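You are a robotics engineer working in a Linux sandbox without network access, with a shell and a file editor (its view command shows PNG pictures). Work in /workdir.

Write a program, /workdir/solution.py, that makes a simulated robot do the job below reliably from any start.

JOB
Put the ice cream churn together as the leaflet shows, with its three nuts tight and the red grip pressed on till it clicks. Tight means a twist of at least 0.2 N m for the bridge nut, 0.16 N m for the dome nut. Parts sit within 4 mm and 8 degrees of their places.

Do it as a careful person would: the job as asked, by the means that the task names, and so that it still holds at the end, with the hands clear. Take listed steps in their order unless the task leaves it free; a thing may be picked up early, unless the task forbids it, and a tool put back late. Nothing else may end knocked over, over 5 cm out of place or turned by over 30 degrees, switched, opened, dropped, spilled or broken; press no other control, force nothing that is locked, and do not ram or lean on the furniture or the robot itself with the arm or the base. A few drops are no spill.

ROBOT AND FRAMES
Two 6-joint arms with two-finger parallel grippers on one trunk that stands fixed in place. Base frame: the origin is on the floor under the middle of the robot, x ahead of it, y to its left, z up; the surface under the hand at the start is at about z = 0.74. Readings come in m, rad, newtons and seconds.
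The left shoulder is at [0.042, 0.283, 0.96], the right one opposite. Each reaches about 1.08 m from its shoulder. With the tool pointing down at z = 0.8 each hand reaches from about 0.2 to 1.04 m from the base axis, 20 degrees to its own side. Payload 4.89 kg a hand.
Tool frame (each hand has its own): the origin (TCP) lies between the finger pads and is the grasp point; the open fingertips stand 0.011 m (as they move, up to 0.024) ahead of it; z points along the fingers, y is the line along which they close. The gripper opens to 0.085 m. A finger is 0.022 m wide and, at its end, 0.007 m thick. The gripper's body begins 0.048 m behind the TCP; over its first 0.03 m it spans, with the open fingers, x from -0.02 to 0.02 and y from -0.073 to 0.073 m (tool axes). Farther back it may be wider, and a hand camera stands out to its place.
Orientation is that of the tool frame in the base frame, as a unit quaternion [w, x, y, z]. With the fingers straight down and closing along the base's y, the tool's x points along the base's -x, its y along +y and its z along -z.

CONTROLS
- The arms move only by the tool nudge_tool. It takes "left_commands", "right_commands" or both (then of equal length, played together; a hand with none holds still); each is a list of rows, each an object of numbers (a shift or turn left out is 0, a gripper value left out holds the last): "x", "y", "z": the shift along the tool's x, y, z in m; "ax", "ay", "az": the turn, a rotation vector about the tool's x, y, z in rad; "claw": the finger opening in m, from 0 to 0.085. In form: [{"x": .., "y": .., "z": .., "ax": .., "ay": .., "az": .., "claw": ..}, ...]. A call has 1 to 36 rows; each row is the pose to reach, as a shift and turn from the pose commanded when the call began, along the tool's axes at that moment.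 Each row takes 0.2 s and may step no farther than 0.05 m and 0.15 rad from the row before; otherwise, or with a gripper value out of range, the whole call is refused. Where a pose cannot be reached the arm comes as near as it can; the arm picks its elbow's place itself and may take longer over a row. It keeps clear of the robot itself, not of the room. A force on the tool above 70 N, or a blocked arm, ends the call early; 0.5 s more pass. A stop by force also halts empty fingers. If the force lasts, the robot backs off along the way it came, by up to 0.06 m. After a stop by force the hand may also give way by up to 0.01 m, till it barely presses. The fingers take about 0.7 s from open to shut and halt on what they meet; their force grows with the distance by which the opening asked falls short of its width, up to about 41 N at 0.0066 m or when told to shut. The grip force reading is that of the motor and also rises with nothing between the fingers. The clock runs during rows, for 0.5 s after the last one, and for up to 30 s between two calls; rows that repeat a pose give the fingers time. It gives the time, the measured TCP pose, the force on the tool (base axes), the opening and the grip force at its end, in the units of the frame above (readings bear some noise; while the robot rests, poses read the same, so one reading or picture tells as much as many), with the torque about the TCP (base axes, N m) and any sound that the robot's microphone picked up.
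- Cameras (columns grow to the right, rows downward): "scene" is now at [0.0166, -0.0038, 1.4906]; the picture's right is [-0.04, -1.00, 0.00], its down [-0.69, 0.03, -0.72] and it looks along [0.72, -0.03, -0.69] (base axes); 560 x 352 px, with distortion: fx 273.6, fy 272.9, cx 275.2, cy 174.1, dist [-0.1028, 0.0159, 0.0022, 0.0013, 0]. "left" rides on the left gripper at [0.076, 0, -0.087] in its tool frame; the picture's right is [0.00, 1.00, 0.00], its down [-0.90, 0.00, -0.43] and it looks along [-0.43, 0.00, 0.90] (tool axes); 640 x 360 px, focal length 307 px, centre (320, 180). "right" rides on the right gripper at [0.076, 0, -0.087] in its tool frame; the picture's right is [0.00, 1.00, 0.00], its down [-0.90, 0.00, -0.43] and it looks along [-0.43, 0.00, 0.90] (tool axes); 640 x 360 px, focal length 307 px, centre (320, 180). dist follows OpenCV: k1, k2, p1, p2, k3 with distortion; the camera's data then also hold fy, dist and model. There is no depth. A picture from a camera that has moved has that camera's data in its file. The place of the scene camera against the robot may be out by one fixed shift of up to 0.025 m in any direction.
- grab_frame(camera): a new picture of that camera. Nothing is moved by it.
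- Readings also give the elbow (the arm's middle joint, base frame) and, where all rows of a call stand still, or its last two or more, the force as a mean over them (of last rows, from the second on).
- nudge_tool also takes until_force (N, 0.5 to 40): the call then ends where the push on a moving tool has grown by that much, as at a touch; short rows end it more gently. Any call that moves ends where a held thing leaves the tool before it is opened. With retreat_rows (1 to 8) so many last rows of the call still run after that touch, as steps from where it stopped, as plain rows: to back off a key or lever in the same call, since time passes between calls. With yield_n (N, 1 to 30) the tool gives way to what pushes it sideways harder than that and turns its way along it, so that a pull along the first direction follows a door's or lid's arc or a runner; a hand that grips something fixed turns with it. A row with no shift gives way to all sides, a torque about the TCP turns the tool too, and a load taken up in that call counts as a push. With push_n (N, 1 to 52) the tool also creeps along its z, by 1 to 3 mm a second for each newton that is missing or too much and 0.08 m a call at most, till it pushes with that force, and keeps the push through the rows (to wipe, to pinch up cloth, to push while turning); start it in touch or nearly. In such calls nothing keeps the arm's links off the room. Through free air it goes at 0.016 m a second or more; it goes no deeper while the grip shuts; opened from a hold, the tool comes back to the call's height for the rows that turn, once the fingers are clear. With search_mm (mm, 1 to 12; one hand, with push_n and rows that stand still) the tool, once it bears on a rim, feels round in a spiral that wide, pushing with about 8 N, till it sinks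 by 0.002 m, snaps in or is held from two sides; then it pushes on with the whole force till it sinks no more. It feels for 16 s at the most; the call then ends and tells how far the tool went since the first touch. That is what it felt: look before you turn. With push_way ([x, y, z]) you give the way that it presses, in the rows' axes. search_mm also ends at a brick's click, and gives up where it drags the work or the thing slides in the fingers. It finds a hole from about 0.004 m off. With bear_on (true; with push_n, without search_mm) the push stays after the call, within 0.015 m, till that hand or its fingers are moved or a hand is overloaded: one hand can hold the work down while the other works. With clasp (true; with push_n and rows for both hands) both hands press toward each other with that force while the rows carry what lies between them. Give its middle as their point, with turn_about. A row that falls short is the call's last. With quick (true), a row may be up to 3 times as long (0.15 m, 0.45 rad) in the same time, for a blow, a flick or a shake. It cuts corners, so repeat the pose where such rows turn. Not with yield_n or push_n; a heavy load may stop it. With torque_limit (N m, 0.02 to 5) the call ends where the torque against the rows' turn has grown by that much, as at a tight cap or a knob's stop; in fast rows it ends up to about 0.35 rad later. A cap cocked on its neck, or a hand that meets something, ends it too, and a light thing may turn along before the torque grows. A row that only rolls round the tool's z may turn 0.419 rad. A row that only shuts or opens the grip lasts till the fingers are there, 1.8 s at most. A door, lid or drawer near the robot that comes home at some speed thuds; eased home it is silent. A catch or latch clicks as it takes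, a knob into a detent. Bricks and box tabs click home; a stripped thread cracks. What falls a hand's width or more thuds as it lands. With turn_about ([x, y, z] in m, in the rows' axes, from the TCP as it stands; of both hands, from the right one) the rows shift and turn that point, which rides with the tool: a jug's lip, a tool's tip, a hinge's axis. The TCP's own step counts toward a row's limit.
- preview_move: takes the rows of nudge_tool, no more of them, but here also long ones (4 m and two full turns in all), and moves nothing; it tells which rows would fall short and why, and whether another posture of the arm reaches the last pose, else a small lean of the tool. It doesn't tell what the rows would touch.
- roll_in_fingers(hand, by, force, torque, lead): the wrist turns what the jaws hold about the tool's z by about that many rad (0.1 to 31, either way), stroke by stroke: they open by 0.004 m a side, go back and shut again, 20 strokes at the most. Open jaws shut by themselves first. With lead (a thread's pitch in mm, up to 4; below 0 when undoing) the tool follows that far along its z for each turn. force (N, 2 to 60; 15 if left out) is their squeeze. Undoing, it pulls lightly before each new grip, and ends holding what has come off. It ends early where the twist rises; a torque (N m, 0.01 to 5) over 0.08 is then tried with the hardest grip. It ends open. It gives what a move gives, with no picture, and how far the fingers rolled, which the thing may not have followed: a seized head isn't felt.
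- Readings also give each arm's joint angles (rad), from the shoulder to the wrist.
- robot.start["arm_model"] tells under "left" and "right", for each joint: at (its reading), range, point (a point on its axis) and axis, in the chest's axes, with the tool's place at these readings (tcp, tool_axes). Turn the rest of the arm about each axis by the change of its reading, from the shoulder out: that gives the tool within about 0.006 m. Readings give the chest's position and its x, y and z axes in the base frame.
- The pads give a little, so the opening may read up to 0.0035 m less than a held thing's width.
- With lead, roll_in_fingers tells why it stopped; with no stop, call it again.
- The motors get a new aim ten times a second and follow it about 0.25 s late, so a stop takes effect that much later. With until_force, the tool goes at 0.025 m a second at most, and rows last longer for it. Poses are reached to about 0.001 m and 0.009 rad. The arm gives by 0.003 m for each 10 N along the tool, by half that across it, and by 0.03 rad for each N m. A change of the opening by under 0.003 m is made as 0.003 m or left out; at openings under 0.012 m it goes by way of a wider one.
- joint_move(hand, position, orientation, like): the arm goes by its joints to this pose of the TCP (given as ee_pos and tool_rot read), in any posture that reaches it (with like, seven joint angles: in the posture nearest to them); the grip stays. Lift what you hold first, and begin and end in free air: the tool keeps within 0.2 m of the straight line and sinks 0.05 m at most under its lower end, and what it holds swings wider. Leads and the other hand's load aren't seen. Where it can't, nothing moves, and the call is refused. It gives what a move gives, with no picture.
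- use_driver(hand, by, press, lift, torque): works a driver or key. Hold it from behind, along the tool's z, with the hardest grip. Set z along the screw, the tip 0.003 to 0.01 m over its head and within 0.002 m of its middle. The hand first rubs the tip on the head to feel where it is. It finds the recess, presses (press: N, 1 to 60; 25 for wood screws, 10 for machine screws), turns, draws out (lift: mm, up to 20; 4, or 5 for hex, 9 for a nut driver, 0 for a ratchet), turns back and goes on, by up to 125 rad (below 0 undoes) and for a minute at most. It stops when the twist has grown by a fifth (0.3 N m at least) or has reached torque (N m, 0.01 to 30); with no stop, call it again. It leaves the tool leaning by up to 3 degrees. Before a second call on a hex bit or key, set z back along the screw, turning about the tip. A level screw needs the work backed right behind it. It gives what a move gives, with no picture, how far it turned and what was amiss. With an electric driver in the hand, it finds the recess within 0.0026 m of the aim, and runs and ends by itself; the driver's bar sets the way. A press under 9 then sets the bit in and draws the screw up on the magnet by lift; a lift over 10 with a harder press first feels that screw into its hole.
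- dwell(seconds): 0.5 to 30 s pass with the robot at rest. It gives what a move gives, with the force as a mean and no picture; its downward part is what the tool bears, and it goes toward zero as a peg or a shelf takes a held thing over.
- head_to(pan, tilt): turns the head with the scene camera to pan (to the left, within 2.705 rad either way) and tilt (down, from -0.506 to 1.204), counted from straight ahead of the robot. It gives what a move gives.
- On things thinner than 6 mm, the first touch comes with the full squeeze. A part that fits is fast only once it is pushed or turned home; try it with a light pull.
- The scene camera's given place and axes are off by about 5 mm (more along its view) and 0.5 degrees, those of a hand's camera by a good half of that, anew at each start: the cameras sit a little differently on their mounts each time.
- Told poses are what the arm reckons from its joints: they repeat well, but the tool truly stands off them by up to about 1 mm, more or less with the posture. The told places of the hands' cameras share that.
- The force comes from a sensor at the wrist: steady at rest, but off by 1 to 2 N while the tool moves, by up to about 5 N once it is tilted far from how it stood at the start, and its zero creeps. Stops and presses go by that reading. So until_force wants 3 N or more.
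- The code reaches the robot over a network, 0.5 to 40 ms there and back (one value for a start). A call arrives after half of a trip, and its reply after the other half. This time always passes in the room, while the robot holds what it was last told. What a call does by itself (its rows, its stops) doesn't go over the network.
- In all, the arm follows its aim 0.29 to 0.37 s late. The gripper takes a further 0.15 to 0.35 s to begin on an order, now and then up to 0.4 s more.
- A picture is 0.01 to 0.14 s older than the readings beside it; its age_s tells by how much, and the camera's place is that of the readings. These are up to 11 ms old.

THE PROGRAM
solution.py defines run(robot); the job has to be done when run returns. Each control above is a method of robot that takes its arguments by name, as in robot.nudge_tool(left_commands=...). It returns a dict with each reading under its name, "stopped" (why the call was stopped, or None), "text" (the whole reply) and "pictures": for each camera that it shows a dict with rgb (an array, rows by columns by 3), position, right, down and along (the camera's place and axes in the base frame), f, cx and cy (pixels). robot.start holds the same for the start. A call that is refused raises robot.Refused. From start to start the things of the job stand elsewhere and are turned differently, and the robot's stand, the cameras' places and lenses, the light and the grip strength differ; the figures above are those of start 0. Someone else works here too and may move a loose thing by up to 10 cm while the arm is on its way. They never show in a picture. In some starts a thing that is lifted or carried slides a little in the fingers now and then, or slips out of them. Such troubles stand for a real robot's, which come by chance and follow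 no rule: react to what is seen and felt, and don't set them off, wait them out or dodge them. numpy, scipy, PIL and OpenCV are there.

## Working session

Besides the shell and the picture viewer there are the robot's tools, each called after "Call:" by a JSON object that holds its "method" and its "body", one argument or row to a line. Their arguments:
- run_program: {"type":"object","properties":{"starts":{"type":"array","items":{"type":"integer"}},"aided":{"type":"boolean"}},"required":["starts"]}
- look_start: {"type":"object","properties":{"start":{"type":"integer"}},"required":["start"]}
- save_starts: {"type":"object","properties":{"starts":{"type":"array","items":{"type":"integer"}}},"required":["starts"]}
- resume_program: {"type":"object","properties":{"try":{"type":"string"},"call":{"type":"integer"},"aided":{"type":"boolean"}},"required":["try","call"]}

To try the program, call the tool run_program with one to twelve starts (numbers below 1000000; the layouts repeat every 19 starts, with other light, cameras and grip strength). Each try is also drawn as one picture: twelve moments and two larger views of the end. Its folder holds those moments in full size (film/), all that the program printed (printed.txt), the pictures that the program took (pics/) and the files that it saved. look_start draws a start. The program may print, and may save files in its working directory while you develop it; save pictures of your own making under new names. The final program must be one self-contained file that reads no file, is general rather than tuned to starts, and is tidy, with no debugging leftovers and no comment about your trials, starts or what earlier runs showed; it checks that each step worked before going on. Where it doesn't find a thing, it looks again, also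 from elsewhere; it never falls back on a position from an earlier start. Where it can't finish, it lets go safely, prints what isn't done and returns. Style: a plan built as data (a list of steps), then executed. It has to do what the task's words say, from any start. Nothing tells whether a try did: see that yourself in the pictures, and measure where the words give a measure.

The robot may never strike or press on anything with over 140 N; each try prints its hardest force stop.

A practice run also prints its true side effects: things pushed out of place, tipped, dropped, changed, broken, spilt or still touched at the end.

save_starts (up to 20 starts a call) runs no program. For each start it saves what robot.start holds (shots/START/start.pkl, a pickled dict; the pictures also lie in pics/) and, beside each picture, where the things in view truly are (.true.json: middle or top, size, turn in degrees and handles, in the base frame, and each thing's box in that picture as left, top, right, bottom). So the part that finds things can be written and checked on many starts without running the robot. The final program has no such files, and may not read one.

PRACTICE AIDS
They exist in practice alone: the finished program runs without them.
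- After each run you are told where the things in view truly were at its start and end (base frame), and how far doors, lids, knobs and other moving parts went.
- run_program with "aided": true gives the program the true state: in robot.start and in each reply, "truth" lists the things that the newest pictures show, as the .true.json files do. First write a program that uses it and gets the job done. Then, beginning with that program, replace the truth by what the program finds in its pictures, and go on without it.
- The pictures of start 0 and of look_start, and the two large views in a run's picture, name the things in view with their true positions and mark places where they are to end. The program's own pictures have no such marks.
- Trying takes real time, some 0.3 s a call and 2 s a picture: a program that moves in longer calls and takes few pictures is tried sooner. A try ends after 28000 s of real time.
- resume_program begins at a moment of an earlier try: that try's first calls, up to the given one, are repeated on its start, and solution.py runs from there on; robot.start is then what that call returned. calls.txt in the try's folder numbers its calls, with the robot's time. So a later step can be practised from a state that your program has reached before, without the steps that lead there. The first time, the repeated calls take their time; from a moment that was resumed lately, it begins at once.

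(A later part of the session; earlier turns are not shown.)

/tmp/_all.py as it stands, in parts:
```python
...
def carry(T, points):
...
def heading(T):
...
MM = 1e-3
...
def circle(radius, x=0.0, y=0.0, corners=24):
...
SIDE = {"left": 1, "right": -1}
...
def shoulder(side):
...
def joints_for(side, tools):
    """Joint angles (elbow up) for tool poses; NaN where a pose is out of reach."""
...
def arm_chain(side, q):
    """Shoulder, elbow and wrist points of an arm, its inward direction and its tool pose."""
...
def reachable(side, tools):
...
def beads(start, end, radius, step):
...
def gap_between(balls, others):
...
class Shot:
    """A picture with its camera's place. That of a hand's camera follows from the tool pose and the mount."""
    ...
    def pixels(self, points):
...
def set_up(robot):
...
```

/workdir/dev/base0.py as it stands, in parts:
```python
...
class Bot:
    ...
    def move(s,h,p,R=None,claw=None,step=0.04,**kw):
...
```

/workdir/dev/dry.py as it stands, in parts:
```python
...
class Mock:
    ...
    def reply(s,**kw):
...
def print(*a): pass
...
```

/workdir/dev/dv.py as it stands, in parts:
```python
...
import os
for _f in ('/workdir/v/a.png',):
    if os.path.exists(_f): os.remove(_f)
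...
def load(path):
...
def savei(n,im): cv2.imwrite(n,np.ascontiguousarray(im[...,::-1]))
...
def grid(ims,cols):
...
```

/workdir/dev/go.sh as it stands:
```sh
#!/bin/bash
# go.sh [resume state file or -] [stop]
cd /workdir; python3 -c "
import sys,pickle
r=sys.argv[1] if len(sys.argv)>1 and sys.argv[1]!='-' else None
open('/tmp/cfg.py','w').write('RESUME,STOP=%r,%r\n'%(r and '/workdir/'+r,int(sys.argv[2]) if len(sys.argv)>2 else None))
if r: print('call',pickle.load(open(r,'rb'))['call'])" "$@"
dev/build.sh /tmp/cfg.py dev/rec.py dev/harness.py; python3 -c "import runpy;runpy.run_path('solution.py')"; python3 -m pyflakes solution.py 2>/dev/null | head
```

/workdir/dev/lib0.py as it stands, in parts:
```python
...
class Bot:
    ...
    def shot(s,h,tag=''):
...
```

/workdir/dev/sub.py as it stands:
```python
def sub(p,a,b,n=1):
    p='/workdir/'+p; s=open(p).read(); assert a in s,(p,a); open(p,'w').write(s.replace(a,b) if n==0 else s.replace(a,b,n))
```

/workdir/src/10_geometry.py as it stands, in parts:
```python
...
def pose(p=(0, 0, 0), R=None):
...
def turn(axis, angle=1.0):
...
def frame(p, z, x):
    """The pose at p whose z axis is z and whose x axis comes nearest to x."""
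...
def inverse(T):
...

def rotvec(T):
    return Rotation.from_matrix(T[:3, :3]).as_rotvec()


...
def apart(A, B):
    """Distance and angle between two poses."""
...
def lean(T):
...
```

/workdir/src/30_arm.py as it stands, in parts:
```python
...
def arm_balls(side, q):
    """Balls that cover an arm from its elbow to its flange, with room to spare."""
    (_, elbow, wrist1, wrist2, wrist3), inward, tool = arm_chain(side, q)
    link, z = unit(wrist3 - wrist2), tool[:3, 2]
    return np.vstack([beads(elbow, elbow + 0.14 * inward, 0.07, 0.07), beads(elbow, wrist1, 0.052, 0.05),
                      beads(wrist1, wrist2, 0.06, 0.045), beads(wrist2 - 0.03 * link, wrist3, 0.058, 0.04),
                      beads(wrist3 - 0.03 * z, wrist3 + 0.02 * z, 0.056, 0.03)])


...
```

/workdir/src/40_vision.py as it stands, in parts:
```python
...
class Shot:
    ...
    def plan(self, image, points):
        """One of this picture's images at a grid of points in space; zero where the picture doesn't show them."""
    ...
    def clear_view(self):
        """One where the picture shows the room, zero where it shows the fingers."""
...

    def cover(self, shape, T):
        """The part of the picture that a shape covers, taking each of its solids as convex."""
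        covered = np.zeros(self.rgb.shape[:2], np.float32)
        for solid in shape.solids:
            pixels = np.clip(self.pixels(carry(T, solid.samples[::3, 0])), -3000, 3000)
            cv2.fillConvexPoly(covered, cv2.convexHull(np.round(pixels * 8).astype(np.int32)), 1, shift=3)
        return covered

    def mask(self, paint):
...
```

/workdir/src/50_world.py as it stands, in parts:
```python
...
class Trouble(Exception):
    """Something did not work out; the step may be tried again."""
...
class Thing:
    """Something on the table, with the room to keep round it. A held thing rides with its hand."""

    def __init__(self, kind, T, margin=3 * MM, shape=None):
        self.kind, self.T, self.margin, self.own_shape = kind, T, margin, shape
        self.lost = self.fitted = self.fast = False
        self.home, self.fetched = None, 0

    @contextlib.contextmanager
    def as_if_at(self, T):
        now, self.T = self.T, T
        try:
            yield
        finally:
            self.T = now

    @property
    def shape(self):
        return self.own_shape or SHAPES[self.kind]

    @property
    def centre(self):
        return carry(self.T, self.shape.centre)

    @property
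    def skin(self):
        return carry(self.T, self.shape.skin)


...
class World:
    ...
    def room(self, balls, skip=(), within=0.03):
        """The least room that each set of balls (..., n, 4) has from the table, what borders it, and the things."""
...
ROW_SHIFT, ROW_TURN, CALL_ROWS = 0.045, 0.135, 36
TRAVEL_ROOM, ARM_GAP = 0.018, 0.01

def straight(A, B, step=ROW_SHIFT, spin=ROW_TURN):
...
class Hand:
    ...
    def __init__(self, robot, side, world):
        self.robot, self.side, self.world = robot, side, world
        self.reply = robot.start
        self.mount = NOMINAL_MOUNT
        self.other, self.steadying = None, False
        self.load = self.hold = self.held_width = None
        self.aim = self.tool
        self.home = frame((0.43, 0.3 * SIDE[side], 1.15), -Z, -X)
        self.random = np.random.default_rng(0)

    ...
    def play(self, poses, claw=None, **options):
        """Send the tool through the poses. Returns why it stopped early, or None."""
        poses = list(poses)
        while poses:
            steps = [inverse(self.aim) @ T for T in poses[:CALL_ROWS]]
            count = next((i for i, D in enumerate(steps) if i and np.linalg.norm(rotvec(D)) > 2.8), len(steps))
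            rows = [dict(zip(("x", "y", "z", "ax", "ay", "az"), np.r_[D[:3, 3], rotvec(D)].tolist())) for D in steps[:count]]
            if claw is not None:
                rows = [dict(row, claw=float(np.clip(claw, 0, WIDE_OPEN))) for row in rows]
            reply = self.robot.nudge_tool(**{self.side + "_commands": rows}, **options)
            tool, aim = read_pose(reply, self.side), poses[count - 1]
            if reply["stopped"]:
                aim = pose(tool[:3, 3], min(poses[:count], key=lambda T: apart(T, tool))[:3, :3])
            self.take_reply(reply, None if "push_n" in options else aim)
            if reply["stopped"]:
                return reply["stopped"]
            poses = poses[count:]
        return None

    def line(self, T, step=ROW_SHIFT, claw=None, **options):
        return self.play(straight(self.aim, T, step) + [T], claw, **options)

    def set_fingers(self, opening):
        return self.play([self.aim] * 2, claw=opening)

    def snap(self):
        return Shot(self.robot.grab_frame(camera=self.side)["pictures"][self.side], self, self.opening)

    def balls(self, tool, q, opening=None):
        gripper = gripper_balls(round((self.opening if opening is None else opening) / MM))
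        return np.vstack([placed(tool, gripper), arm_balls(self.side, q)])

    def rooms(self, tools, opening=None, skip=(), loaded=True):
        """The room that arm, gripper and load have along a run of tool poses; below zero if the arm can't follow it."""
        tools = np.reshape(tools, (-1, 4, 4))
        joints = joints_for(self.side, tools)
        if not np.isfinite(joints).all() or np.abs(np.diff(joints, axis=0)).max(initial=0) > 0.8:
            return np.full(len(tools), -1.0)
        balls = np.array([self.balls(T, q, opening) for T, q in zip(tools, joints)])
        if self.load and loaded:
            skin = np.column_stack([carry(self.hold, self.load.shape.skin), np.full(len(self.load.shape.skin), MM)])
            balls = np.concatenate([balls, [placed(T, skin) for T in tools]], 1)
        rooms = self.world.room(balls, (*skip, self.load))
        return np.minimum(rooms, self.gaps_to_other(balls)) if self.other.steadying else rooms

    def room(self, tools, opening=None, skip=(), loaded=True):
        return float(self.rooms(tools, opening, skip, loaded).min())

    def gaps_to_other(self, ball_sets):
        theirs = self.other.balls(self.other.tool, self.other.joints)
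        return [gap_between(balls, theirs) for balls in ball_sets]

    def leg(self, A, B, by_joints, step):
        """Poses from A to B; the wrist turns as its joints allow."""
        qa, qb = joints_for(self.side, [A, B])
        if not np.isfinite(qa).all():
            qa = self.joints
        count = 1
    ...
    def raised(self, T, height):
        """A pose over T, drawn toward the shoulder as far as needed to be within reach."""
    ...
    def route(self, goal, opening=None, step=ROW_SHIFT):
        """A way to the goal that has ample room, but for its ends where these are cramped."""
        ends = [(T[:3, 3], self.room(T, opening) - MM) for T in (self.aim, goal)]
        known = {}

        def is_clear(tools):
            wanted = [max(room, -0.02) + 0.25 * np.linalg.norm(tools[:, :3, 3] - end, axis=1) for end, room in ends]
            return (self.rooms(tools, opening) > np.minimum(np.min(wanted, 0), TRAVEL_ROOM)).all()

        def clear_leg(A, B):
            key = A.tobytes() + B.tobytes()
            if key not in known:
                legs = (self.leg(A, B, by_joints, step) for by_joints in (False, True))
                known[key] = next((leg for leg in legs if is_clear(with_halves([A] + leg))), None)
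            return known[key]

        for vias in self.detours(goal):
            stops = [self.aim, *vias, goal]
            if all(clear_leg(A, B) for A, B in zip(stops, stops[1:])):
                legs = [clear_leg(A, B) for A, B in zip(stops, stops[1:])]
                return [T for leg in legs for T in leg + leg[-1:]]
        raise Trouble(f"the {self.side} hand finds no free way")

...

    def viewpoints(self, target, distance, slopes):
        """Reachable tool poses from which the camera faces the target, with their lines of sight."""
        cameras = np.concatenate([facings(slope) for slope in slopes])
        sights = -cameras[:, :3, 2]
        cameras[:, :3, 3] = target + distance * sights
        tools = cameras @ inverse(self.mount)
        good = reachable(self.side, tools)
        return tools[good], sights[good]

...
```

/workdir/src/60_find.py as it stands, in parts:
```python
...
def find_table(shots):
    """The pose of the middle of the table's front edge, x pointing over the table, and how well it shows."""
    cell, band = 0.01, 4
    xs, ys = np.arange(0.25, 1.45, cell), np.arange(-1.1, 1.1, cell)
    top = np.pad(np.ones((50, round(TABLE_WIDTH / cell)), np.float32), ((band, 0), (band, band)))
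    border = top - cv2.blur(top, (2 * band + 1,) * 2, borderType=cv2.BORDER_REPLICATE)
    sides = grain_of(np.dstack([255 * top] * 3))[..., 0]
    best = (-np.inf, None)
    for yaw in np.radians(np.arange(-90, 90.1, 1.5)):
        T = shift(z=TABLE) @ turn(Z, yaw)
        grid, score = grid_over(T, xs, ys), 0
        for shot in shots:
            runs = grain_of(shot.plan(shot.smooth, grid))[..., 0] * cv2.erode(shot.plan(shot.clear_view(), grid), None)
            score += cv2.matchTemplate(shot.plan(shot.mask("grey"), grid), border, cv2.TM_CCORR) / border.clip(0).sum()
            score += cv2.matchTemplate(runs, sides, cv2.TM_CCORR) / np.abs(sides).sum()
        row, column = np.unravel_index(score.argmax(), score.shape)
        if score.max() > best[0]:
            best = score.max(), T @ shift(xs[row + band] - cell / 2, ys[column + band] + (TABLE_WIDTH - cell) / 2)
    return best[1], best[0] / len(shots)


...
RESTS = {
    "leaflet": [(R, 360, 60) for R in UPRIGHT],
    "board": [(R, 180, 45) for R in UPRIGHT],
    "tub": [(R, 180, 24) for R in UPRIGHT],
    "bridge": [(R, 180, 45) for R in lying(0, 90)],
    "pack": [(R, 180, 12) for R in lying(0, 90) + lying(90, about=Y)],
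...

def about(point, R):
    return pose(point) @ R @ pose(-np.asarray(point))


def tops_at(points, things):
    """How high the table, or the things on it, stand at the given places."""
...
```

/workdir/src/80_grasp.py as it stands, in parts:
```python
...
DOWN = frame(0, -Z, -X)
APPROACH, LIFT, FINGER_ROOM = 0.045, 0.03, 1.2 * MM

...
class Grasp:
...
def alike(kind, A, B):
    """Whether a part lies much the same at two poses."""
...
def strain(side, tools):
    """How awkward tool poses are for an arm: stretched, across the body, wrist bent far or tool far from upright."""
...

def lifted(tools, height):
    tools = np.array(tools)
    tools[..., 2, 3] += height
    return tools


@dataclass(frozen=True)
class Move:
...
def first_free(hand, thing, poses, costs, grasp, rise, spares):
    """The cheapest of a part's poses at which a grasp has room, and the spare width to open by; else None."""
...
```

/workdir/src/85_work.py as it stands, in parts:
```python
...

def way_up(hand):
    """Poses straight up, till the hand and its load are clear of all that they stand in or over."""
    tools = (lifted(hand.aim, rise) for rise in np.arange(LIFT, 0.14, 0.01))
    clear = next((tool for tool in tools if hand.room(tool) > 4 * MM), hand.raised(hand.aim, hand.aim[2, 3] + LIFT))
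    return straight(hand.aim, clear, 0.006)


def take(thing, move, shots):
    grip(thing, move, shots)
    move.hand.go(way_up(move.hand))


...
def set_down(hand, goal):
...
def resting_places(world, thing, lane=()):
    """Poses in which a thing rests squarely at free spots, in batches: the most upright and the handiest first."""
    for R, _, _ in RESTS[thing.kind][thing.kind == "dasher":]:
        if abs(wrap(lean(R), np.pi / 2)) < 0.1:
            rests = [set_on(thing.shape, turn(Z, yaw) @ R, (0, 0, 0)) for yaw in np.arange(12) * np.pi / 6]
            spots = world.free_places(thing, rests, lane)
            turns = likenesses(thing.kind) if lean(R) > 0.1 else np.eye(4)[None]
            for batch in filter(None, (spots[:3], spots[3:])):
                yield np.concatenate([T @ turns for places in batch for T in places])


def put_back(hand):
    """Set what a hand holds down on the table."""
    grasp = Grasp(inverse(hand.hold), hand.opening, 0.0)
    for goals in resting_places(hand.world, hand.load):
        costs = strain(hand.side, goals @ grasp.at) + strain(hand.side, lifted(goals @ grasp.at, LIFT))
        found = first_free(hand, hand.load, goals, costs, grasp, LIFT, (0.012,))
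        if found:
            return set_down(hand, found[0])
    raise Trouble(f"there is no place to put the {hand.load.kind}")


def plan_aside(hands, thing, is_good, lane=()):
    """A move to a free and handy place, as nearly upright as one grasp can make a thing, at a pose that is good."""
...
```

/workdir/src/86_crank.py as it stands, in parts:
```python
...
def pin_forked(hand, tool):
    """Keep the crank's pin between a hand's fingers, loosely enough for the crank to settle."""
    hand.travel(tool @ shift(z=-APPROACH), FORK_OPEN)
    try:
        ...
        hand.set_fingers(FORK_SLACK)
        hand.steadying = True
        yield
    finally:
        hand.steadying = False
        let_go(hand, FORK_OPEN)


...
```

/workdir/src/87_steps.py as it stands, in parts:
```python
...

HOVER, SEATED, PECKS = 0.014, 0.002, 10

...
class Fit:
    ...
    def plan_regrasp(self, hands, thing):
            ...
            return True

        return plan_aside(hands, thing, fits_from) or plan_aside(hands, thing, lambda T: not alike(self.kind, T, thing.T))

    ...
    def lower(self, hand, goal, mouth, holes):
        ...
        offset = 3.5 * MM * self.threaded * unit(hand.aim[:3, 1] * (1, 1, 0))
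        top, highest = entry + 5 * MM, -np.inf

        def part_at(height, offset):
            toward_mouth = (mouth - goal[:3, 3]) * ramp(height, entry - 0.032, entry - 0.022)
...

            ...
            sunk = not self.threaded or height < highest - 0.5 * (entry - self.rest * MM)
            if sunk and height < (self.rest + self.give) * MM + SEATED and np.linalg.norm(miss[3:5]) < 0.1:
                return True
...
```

```bash
cd /workdir; cp -r src old/src_1310; cat > /tmp/ed.py <<'EOF'
exec(open('/workdir/dev/sub.py').read())
W='src/50_world.py'
sub(W,'''        self.other, self.steadying = None, False
''','''        self.other, self.stays = None, False
''')
sub(W,'''        self.home = frame((0.43, 0.3 * SIDE[side], 1.15), -Z, -X)
''','')
sub(W,'''            if reply["stopped"]:
                return reply["stopped"]
            poses = poses[count:]
''','''            if reply["stopped"]:
                return reply["stopped"]
            if "push_n" not in options and apart(tool, aim)[0] > 0.02:
                raise Trouble(f"the {self.side} hand fell short of its goal")
            poses = poses[count:]
''')
sub(W,'''if self.other.steadying else rooms''','''if self.other.stays else rooms''')
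sub(W,'''    def gaps_to_other(self, ball_sets):''','''    @contextlib.contextmanager
    def staying(self):
        """Meanwhile this arm is not moved out of the way, and the other has to keep clear of it."""
        self.stays = True
        try:
            yield
        finally:
            self.stays = False

    def gaps_to_other(self, ball_sets):''')
sub(W,'''        """A way to the goal that has ample room, but for its ends where these are cramped."""''',
'''        """A way to the goal that has ample room, but for its ends where these are cramped; else None."""''')
s=open('/workdir/'+W).read()
a=s.index('        raise Trouble(f"the {self.side} hand finds no free way")'); b=s.index('    def viewpoints(')
s=s[:a]+'''        return None

    def way_up(self, room=4 * MM, most=0.14):
        """Poses straight up, till the hand and its load have so much room from all that they stand in or over."""
        tools = (lifted(self.aim, rise) for rise in np.arange(LIFT, most, 0.01))
        clear = next((tool for tool in tools if self.room(tool) > room), self.raised(self.aim, self.aim[2, 3] + LIFT))
        return straight(self.aim, clear, 0.006)

    def travel(self, goal, claw=None):
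        """Go to a pose by a free way, with the other arm out of it."""
        if not reachable(self.side, goal):
            raise Trouble(f"the {self.side} hand can't reach there")
        way = goal, max(claw or 0.0, self.opening), 0.03 if self.load else ROW_SHIFT
        poses = self.route(*way)
        if not poses and self.room(self.aim) < TRAVEL_ROOM:
            self.go(self.way_up(TRAVEL_ROOM, 0.3), until_force=12)
            poses = self.route(*way)
        if not poses:
            raise Trouble(f"the {self.side} hand finds no free way")
        if not self.other.stays:
            swept = np.vstack([self.balls(T, joints_for(self.side, T)) for T in poses[::-2]])
            if self.gaps_to_other([swept])[0] < 0.06:
                self.other.park(swept)
        self.go(poses, claw)

    def go(self, poses, claw=None, **options):
        stopped = self.play(poses, claw, **options)
        if stopped:
            raise Trouble(f"the {self.side} hand was stopped on its way: {stopped}")
        if apart(self.tool, poses[-1])[0] > 0.01:
            raise Trouble(f"the {self.side} hand fell short of its goal")

    def park(self, keep_off=None):
        """Draw the hand back and up, and as far aside as it takes to keep off the given balls."""
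        def gap(T):
            return 0.0 if keep_off is None else min(0.08, gap_between(self.balls(T, joints_for(self.side, T)), keep_off))

        side = SIDE[self.side]
        places = [about(shoulder(self.side), turn(Z, side * swing)) @ frame((0.43, 0.3 * side, height), -Z, -X)
                  for swing in (0, 0.35, 0.7, 1.05, 1.4) for height in (1.15, 1.32)]
        with self.other.staying():
            place = max((T for T in places if self.room(T) > 0.02), key=gap, default=self.aim)
            if apart(self.tool, place)[0] > 0.02:
                self.travel(place)

'''+s[b:]
open('/workdir/'+W,'w').write(s)
sub(W,'TRAVEL_ROOM, ARM_GAP = 0.018, 0.01','TRAVEL_ROOM, ARM_GAP, APPROACH, LIFT = 0.018, 0.01, 0.045, 0.03')
sub('src/80_grasp.py','APPROACH, LIFT, FINGER_ROOM = 0.045, 0.03, 1.2 * MM','FINGER_ROOM = 1.2 * MM')
sub('src/80_grasp.py','''def lifted(tools, height):
    tools = np.array(tools)
    tools[..., 2, 3] += height
    return tools


''','')
sub('src/10_geometry.py','''def rotvec(T):''','''def lifted(poses, height):
    poses = np.array(poses)
    poses[..., 2, 3] += height
    return poses


def about(point, R):
    return pose(point) @ R @ pose(-np.asarray(point))


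def rotvec(T):''')
sub('src/60_find.py','''def about(point, R):
    return pose(point) @ R @ pose(-np.asarray(point))


''','')
K='src/85_work.py'
s=open('/workdir/'+K).read(); a=s.index('def way_up(hand):'); b=s.index('def take(thing'); open('/workdir/'+K,'w').write(s[:a]+s[b:])
sub(K,'way_up(move.hand)','move.hand.way_up()'); sub(K,'way_up(hand)','hand.way_up()')
sub(K,'''    for R, _, _ in RESTS[thing.kind][thing.kind == "dasher":]:''','''    for R in sorted(map(first, RESTS[thing.kind][thing.kind == "dasher":]), key=lean):''')
sub(K,'''    """Set what a hand holds down on the table."""
    grasp = Grasp(inverse(hand.hold), hand.opening, 0.0)
    for goals in resting_places(hand.world, hand.load):
        costs = strain(hand.side, goals @ grasp.at) + strain(hand.side, lifted(goals @ grasp.at, LIFT))
        found = first_free(hand, hand.load, goals, costs, grasp, LIFT, (0.012,))
        if found:
            return set_down(hand, found[0])
''','''    """Set what a hand holds down on the table or, where the fingers would meet that first, let it go just over it."""
    grasp = Grasp(inverse(hand.hold), hand.opening, 0.0)
    batches = list(resting_places(hand.world, hand.load))
    for drop, goals in itertools.product((0.0, 0.005, 0.012, 0.025), batches):
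        goals = lifted(goals, drop)
        costs = strain(hand.side, goals @ grasp.at) + strain(hand.side, lifted(goals @ grasp.at, LIFT))
        found = first_free(hand, hand.load, goals, costs, grasp, LIFT, (0.012,))
        if found:
            return set_down(hand, found[0])
''')
sub('src/86_crank.py','''        hand.steadying = True
        yield
    finally:
        hand.steadying = False
        let_go''','''        with hand.staying():
            yield
    finally:
        let_go''')
S='src/87_steps.py'
sub(S,'HOVER, SEATED, PECKS = 0.014, 0.002, 10','HOVER, PECKS = 0.014, 10')
sub(S,'''        return plan_aside(hands, thing, fits_from) or plan_aside(hands, thing, lambda T: not alike(self.kind, T, thing.T))''',
'''        return (plan_aside(hands, thing, fits_from)
                or plan_aside(hands, thing, lambda T: lean(T) < 2 and not alike(self.kind, T, thing.T)))''')
sub(S,'''        top, highest = entry + 5 * MM, -np.inf
''','''        top, highest = entry + 5 * MM, -np.inf
        seated = (self.rest + self.give + np.clip((self.catches[-1] - self.rest - self.give) / 2, 2.5, 4)) * MM
''')
sub(S,'height < (self.rest + self.give) * MM + SEATED and','height < seated and')
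EOF
python3 /tmp/ed.py; grep -n steadying src/* dev/*.py | head; dev/go.sh; cat dev/ev.py dev/dv.py | head -120
```

```text
src/86_crank.py:1:# ----------------------------------------------------------------------------- steadying and swinging the crank
src/86_crank.py:49:def plan_steadying(crank, screwers):
src/87_steps.py:272:            swing, hand, tool, fork = plan_steadying(crank, screwers)
exec(open('/workdir/dev/dv.py').read()); exec(open('/workdir/dev/offline.py').read())
def first_truth(run,upto=('0',)):
    P=pickle.load(open(f'runs/{run}/start.pkl','rb')); out=list(P.get('truth') or [])
    for p in read_shots(run):
        if p['tag'].split(' ')[0] in upto or p['tag']=='' or p['tag']=='survey':
            for t in p['truth'] or []:
                if not any(o['name']==t['name'] and np.linalg.norm(np.subtract(o['centre'],t['centre']))<0.004 for o in out): out.append(t)
    return [t for t in out if t['name'] in NAMES]
def errors(things,truth):
    bad=[]
    for t in truth:
        k=NAMES[t['name']]; c=[np.linalg.norm(o.centre-t['centre']) for o in things if o.kind==k]
        if not c or min(c)>.006: bad.append((k,t['centre'],t['tilt'],round(min(c,default=9)*1e3)))
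    return bad
import glob,pickle,time,json,sys
import os
for _f in ('/workdir/v/a.png',):
    if os.path.exists(_f): os.remove(_f)
_src=open('/workdir/dev/head.py').read()+''.join(open(f).read() for f in sorted(glob.glob('/workdir/src/*.py')))
open('/tmp/_all.py','w').write(_src)
exec(compile(_src,'/tmp/_all.py','exec'))
np.set_printoptions(precision=3,suppress=True,linewidth=170)
class FakeHand:
    def __init__(s,side): s.side=side; s.mount=NOMINAL_MOUNT.copy()
def load(path):
    H={h:FakeHand(h) for h in SIDE}; out=[]
    for p in read_shots(path[:-10]):
        s=Shot(p,H[p['hand']],p['state'][p['hand']+'_grip_width']); s.tag=p['tag']; s.truth=p['truth']; s.state=p['state']; s.call=p.get('call'); out.append(s)
    return H,out
def savei(n,im): cv2.imwrite(n,np.ascontiguousarray(im[...,::-1]))
def overlay(shot,shape,T,size=400,others=(),gamma=0.8,centre=None,radius=None,dots=True):
    c=carry(T,shape.centre if centre is None else centre); d=np.linalg.norm(c-shot.camera[:3,3])
    px=shot.pixels(c); r=(radius or shape.radius)/d*shot.focal*1.15+3; k=size/(2*r)
    A=np.array([[k,0,size/2-k*px[0]],[0,k,size/2-k*px[1]]])
    im=cv2.warpAffine((255*(shot.rgb/255.)**gamma).astype(np.uint8),A,(size,size),flags=cv2.INTER_CUBIC)
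    if dots:
        m=Match(shot,shape,T,2,list(others)+(shot.fingers() if not np.allclose(T,shot.tool) else []),spacing=min(3,7/k))
        if len(m):
            w=m.misses(T,1.0)[1]
            for p,q in zip(m.pixels,w):
                cv2.circle(im,tuple(np.round((A@[*p,1])*16).astype(int)),14,(0,255,0) if q>0.4 else (255,0,255),-1,cv2.LINE_AA,4)
    return im
def grid(ims,cols):
    ims=list(ims)
    while len(ims)%cols: ims.append(np.zeros_like(ims[0]))
    return np.vstack([np.hstack(ims[i:i+cols]) for i in range(0,len(ims),cols)])
def joint_fit(items,hands,reaches=(10,6,3,2,2),verbose=False):
    """items: list of [shape,T,shots,prior]; fits poses and mounts"""
    hs=list(hands); n=len(items); Pm=stiffness(0.003,0.006); anchors=[it[1] for it in items]
    for reach in reaches:
        for rep in range(3):
            N=6*(n+len(hs)); H=np.zeros((N,N)); g=np.zeros(N)
            for i,(shape,T,shots,prior) in enumerate(items):
                H[6*i:6*i+6,6*i:6*i+6]+=prior; g[6*i:6*i+6]+=prior@step_between(T,anchors[i])
                for s in shots:
                    m=Match(s,shape,T,reach,s.fingers())
                    if len(m)<6: continue
                    a,b,t=m.equations(T,reach*(0.8,0.6,0.4)[rep]); j=n+hs.index(s.hand)
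                    J=np.zeros((len(t),N)); J[:,6*i:6*i+6]=a; J[:,6*j:6*j+6]=b; H+=J.T@J; g+=J.T@t
            for j,h in enumerate(hs):
                k=6*(n+j); H[k:k+6,k:k+6]+=Pm; g[k:k+6]+=Pm@step_between(h.mount,NOMINAL_MOUNT)
            d=np.linalg.solve(H,g)
            for i in range(n): items[i][1]=nudged(items[i][1],d[6*i:6*i+6])
            for j,h in enumerate(hs): h.mount=nudged(h.mount,d[6*(n+j):6*(n+j)+6])
    return np.sqrt(np.diag(np.linalg.inv(H)))
def scene_px(p,P):
    C=pose(p['position'],np.column_stack([p['right'],p['down'],p['along']])); q=carry(inverse(C),P)
    x,y=q[...,0]/q[...,2],q[...,1]/q[...,2]; k1,k2,p1,p2,k3=p['dist']; r=x*x+y*y; g=1+k1*r+k2*r*r
    return np.stack([(x*g+2*p1*x*y+p2*(r+2*x*x))*p['f']+p['cx']-.5,(y*g+p1*(r+2*y*y)+2*p2*x*y)*p['fy']+p['cy']-.5],-1)
def mapgrid(xr,yr,z,k):
    xs=np.arange(xr[1],xr[0],-1/k); ys=np.arange(yr[1],yr[0],-1/k)
    return np.stack(np.broadcast_arrays(xs[:,None],ys[None],z),-1)
def gridlines(im,xr,yr,k,step=0.1):
    im=np.ascontiguousarray(im); ov=im.copy()
    for x in np.arange(np.ceil(xr[0]/step)*step,xr[1],step):
        r=int((xr[1]-x)*k); cv2.line(ov,(0,r),(im.shape[1],r),(255,255,0)); cv2.putText(im,'%.2f'%x,(0,r),0,.35,(255,0,0))
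    for y in np.arange(np.ceil(yr[0]/step)*step,yr[1],step):
        c=int((yr[1]-y)*k); cv2.line(ov,(c,0),(c,im.shape[0]),(255,255,0)); cv2.putText(im,'%.2f'%y,(c,10),0,.35,(255,0,0))
    return cv2.addWeighted(im,.7,ov,.3,0)
exec(open('/workdir/dev/rec.py').read())
def truths(S):
    out=[]
    for s in S:
        for t in s.truth or []:
            if not any(o['name']==t['name'] and np.linalg.norm(np.subtract(o['centre'],t['centre']))<0.004 for o in out): out.append(t)
    return out
def mosaic(S,G):
    W=np.array([s.plan(s.clear_view(),G)>0.99 for s in S]); I=np.array([s.plan(s.smooth,G) for s in S]); I[~W]=np.nan
    with np.errstate(all='ignore'):
        import warnings; warnings.simplefilter('ignore'); return np.nan_to_num(np.nanmedian(I,0)).astype(np.uint8)
```

```bash
cd /workdir; export OMP_NUM_THREADS=1; cat > /tmp/ed.py <<'EOF'
exec(open('/workdir/dev/sub.py').read())
sub('src/50_world.py','''        while poses:
            steps =''','''        while poses:
            poses[:1] = straight(self.aim, poses[0], 1.05 * ROW_SHIFT, 1.05 * ROW_TURN)
            steps =''')
EOF
python3 /tmp/ed.py; ls shots | tr '\n' ' '; cat > /tmp/t.py <<'EOF'
exec(open('/workdir/dev/dv.py').read())
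ims=[]
for f in ['runs/016_start40/start.pkl','shots/59/start.pkl','shots/78/start.pkl','runs/016_start34/start.pkl']:
    P=pickle.load(open(f,'rb'))
    class R: start=P
    w=set_up(R); s=Shot(P['pictures']['scene']); im=s.rgb.copy()
    for h in w.hands:
        el=arm_chain(h.side,h.joints)[0][1]
        B=np.vstack([h.balls(h.tool,h.joints),beads(shoulder(h.side),el,0.06,0.05)])
        d=carry(inverse(s.camera),B[:,:3])[:,2]
        for p,r,dd in zip(s.pixels(B[:,:3]),B[:,3],d):
            if dd>0.05: cv2.circle(im,tuple(np.round(p).astype(int)),int(r/dd*s.focal),(255,0,255),1)
    ims+= [s.rgb,im]
savei('v/a.png',grid(ims,2))
EOF
python3 /tmp/t.py
```

```text
0 1 10 11 116 12 13 14 15 16 17 18 2 3 4 5 59 6 7 78 8 9 97 
```

View /workdir/v/a.png

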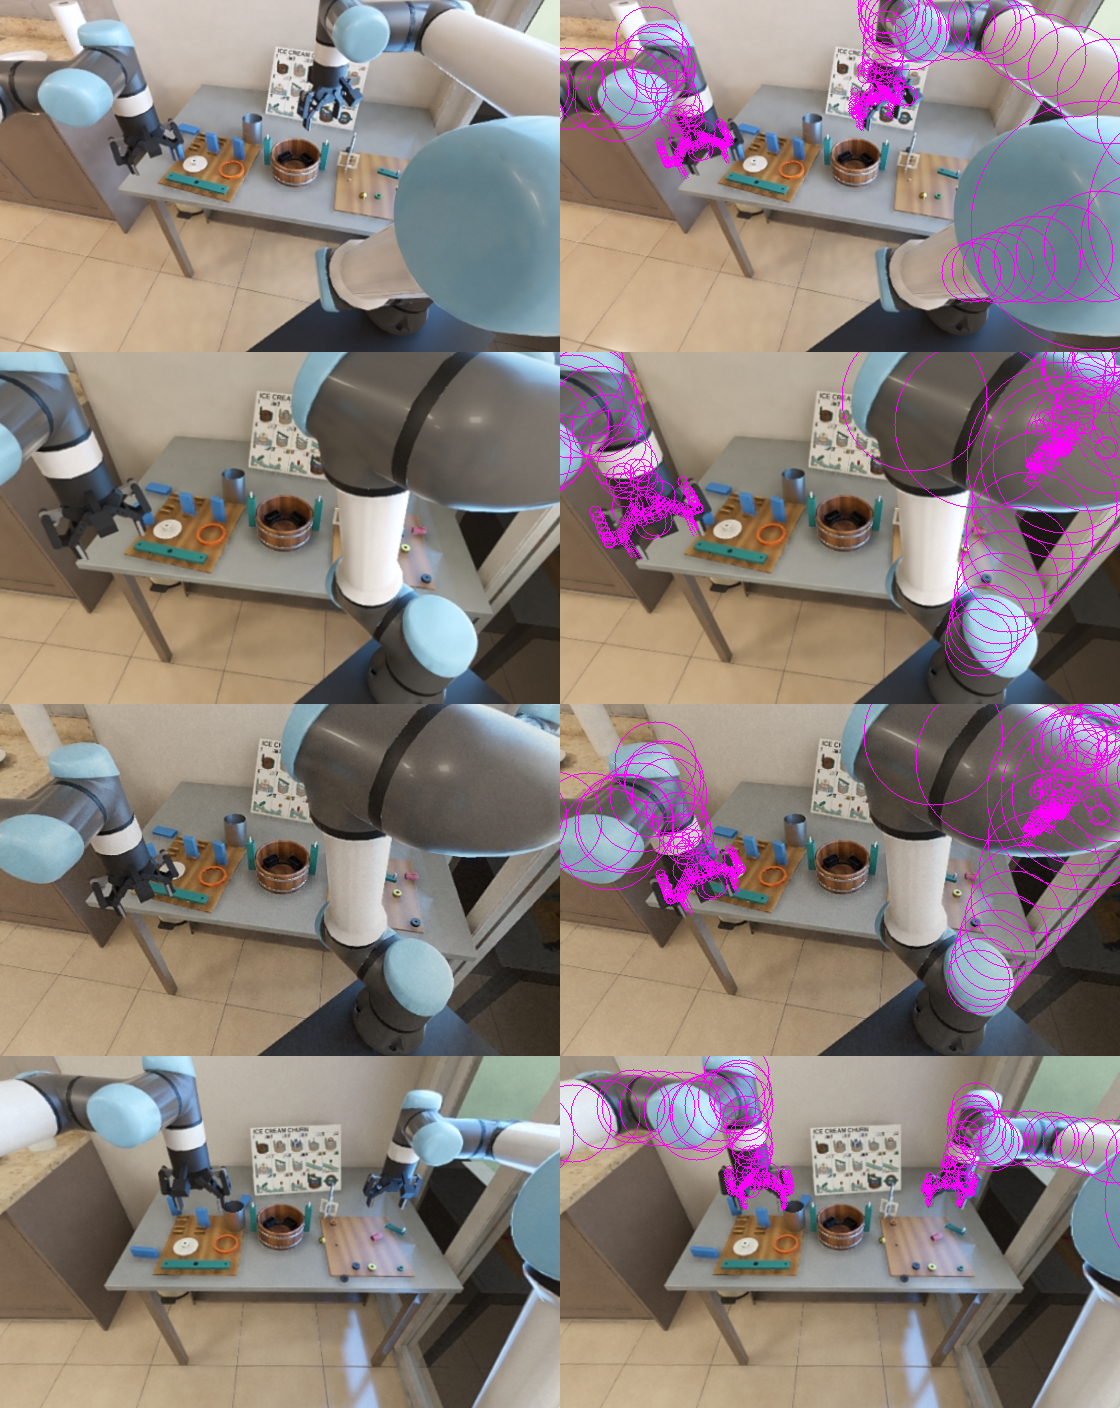

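```bash
cd /workdir; export OMP_NUM_THREADS=1; cat > /tmp/ed.py <<'EOF'
exec(open('/workdir/dev/sub.py').read())
sub('src/30_arm.py','''    """Balls that cover an arm from its elbow to its flange, with room to spare."""
    (_, elbow, wrist1, wrist2, wrist3), inward, tool = arm_chain(side, q)''','''    """Balls that cover an arm from its shoulder to its flange, with room to spare."""
    (base, elbow, wrist1, wrist2, wrist3), inward, tool = arm_chain(side, q)''')
sub('src/30_arm.py','''    return np.vstack([beads(elbow, elbow + 0.14 * inward, 0.07, 0.07), beads(elbow, wrist1, 0.052, 0.05),
''','''    return np.vstack([beads(base + 0.14 * inward, elbow + 0.14 * inward, 0.055, 0.06),
                      beads(elbow, elbow + 0.14 * inward, 0.07, 0.07), beads(elbow, wrist1, 0.052, 0.05),
''')
sub('src/40_vision.py','''    def cover(self, shape, T):''','''    def blank_out(self, balls):
        """Take what the balls cover as not shown."""
        depths = carry(inverse(self.camera), balls[:, :3])[:, 2]
        for pixel, radius, depth in zip(self.pixels(balls[:, :3]), balls[:, 3], depths):
            if depth > radius:
                cv2.circle(self.clear_view(), pixel.astype(int).tolist(), int(1.1 * self.focal * radius / depth) + 3, 0, -1)

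    def cover(self, shape, T):''')
sub('src/60_find.py','''shot.plan(shot.mask("grey"), grid), border''','''shot.plan(shot.mask("grey") - 0.5, grid), border''')
EOF
python3 /tmp/ed.py; cat > /tmp/t.py <<'EOF'
exec(open('/workdir/dev/dv.py').read())
for f in sorted(glob.glob('runs/016*/start.pkl'))+sorted(glob.glob('shots/*/start.pkl'))+sorted(glob.glob('runs/014*/start.pkl'))+sorted(glob.glob('runs/008*/start.pkl')):
    P=pickle.load(open(f,'rb'))
    class R: start=P
    w=set_up(R); s=Shot(P['pictures']['scene'])
    for h in w.hands: s.blank_out(h.balls(h.tool,h.joints))
    hs=[Shot(P['pictures'][h.side],h) for h in w.hands]
    out=[]
    for shots in ([s],[s]+hs):
        T,sc=find_table(shots); w.world.table=T
        out.append('%.2f %.2f %4.0f sc %.2f room %.2f'%(*T[:2,3],np.degrees(heading(T)),sc*len(shots),min(w.world.room(h.balls(h.tool,h.joints)[None],within=1)[0] for h in w.hands)))
    st=os.path.dirname(f)+'/state1.pkl'
    tr=pickle.load(open(st,'rb'))['table'] if os.path.exists(st) else None
    print(f.split('/')[1],' | '.join(out),'| %.2f %.2f %4.0f'%(*tr[:2,3],np.degrees(heading(tr))) if tr is not None else '',flush=True)
EOF
time python3 /tmp/t.py
```

```text
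016_start34 0.55 -0.02    0 sc 1.39 room 0.12 | 0.57 -0.03    0 sc 2.05 room 0.13 | 0.58 -0.03    0
016_start35 0.57 -0.05    0 sc 1.38 room 0.11 | 0.58 -0.05    0 sc 2.37 room 0.11 | 0.58 -0.03    0
016_start36 0.60 0.04    0 sc 1.28 room 0.05 | 0.59 0.02    2 sc 1.70 room 0.07 | 0.58 0.02    0
016_start37 0.57 0.04    0 sc 1.33 room 0.09 | 0.58 0.04    0 sc 2.12 room 0.09 | 0.58 0.02    0
016_start40 0.73 -0.07  -44 sc 0.58 room -0.22 | 0.45 -0.36  -45 sc 1.38 room 0.16 
016_start42 0.58 0.05    0 sc 0.94 room 0.06 | 0.58 0.02    0 sc 1.56 room 0.09 | 0.58 0.02    0
016_start47 0.58 0.03    0 sc 1.36 room 0.09 | 0.58 0.02    0 sc 2.25 room 0.10 | 0.58 0.02    0
016_start48 0.56 0.03    0 sc 1.17 room 0.10 | 0.57 0.03    0 sc 2.16 room 0.10 | 0.58 0.02    0
016_start50 0.55 0.03    0 sc 1.24 room 0.09 | 0.56 0.01    2 sc 1.79 room 0.10 | 0.58 0.02    0
016_start51 0.56 0.03    0 sc 1.33 room 0.10 | 0.58 0.02    0 sc 2.10 room 0.11 | 0.58 0.02    0
0 0.58 0.04    0 sc 1.28 room 0.06 | 0.58 0.03    0 sc 2.14 room 0.07 
1 0.57 0.01    0 sc 1.40 room 0.11 | 0.58 0.01    0 sc 2.36 room 0.11 
10 0.57 0.01    0 sc 1.30 room 0.12 | 0.58 0.02    0 sc 2.07 room 0.11 
11 0.58 0.01    0 sc 1.47 room 0.12 | 0.58 0.02    0 sc 2.82 room 0.11 
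116 0.41 -0.36  -45 sc 0.53 room 0.07 | 0.41 -0.39  -44 sc 1.10 room 0.08 
12 0.54 0.01    2 sc 1.31 room 0.13 | 0.56 0.01    2 sc 2.13 room 0.13 
13 0.56 0.02    0 sc 1.09 room 0.10 | 0.57 0.02    0 sc 2.15 room 0.10 
14 0.56 -0.07   -2 sc 1.44 room 0.09 | 0.58 -0.08    0 sc 2.59 room 0.10 
15 0.54 -0.03    0 sc 1.50 room 0.15 | 0.54 -0.03    0 sc 1.89 room 0.15 
16 0.56 -0.05    0 sc 1.27 room 0.09 | 0.58 -0.04    0 sc 2.24 room 0.08 
17 0.55 0.01    0 sc 1.29 room 0.11 | 0.58 0.02    0 sc 1.88 room 0.10 
18 0.58 -0.00    0 sc 1.37 room 0.13 | 0.58 0.01    0 sc 2.11 room 0.12 
2 0.58 -0.20  -46 sc 0.54 room -0.16 | 0.45 -0.36  -44 sc 1.43 room 0.05 
3 0.58 0.03    2 sc 1.14 room 0.10 | 0.58 0.02    0 sc 2.22 room 0.10 
4 0.58 0.03    0 sc 1.22 room 0.10 | 0.58 0.02    0 sc 2.33 room 0.11 
5 0.58 -0.06    0 sc 1.20 room 0.16 | 0.58 -0.05    0 sc 2.03 room 0.16 
59 0.42 -0.36  -45 sc 0.71 room 0.06 | 0.45 -0.36  -44 sc 1.81 room 0.05 
6 0.58 -0.00    0 sc 1.15 room 0.13 | 0.57 0.01    0 sc 2.32 room 0.12 
7 0.58 0.01    0 sc 1.19 room 0.12 | 0.58 0.02    0 sc 2.37 room 0.11 
78 0.45 -0.33  -45 sc 0.67 room 0.02 | 0.44 -0.36  -44 sc 1.43 room 0.04 
8 0.59 0.01    0 sc 1.41 room 0.12 | 0.58 0.02    0 sc 2.68 room 0.11 
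9 0.58 0.02    0 sc 1.10 room 0.10 | 0.58 0.02    0 sc 2.01 room 0.10 
97 0.45 -0.33  -45 sc 1.00 room 0.02 | 0.45 -0.36  -44 sc 1.64 room 0.05 
014_start29 0.57 0.02    0 sc 1.45 room 0.10 | 0.57 0.02    0 sc 2.60 room 0.10 | 0.58 0.02    0
014_start30 0.58 0.04    0 sc 1.29 room 0.10 | 0.58 0.03    0 sc 2.78 room 0.11 | 0.58 0.02    0
014_start31 0.58 0.01    0 sc 1.29 room 0.08 | 0.58 0.02    0 sc 2.59 room 0.07 | 0.58 0.02    0
014_start32 0.56 0.02    0 sc 1.39 room 0.11 | 0.57 0.02    0 sc 2.55 room 0.11 | 0.58 0.02    0
014_start33 0.56 -0.10    0 sc 1.42 room 0.16 | 0.57 -0.10    0 sc 2.31 room 0.16 | 0.58 -0.08    0
014_start38 0.55 -0.00    0 sc 1.41 room 0.13 | 0.57 -0.00    0 sc 2.07 room 0.13 | 0.58 0.02    0
008_start19 0.58 0.01   -2 sc 1.22 room 0.10 | 0.58 0.01    0 sc 2.35 room 0.12 
008_start20 0.58 0.01    0 sc 1.17 room 0.12 | 0.58 0.01    0 sc 2.37 room 0.12 
008_start21 0.45 -0.36  -45 sc 0.81 room 0.05 | 0.45 -0.36  -45 sc 1.92 room 0.05 
008_start22 0.57 0.04    0 sc 1.14 room 0.08 | 0.57 0.03    0 sc 2.38 room 0.09 
008_start23 0.59 0.03    0 sc 1.09 room 0.06 | 0.59 0.02    0 sc 1.82 room 0.07 
008_start24 0.59 -0.02    0 sc 1.22 room 0.12 | 0.58 -0.03    0 sc 2.42 room 0.13 
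008_start25 0.58 -0.00    0 sc 1.27 room 0.12 | 0.58 0.01    0 sc 2.12 room 0.11 
008_start26 0.57 0.02    2 sc 1.05 room 0.07 | 0.58 0.02    0 sc 2.08 room 0.07 
008_start27 0.58 0.00    2 sc 1.35 room 0.07 | 0.58 0.02    0 sc 2.57 room 0.06 
008_start28 0.57 0.04    0 sc 1.31 room 0.10 | 0.58 0.03    0 sc 2.38 room 0.11 
real	4m20.249s
user	4m16.612s
sys	0m0.349s
```

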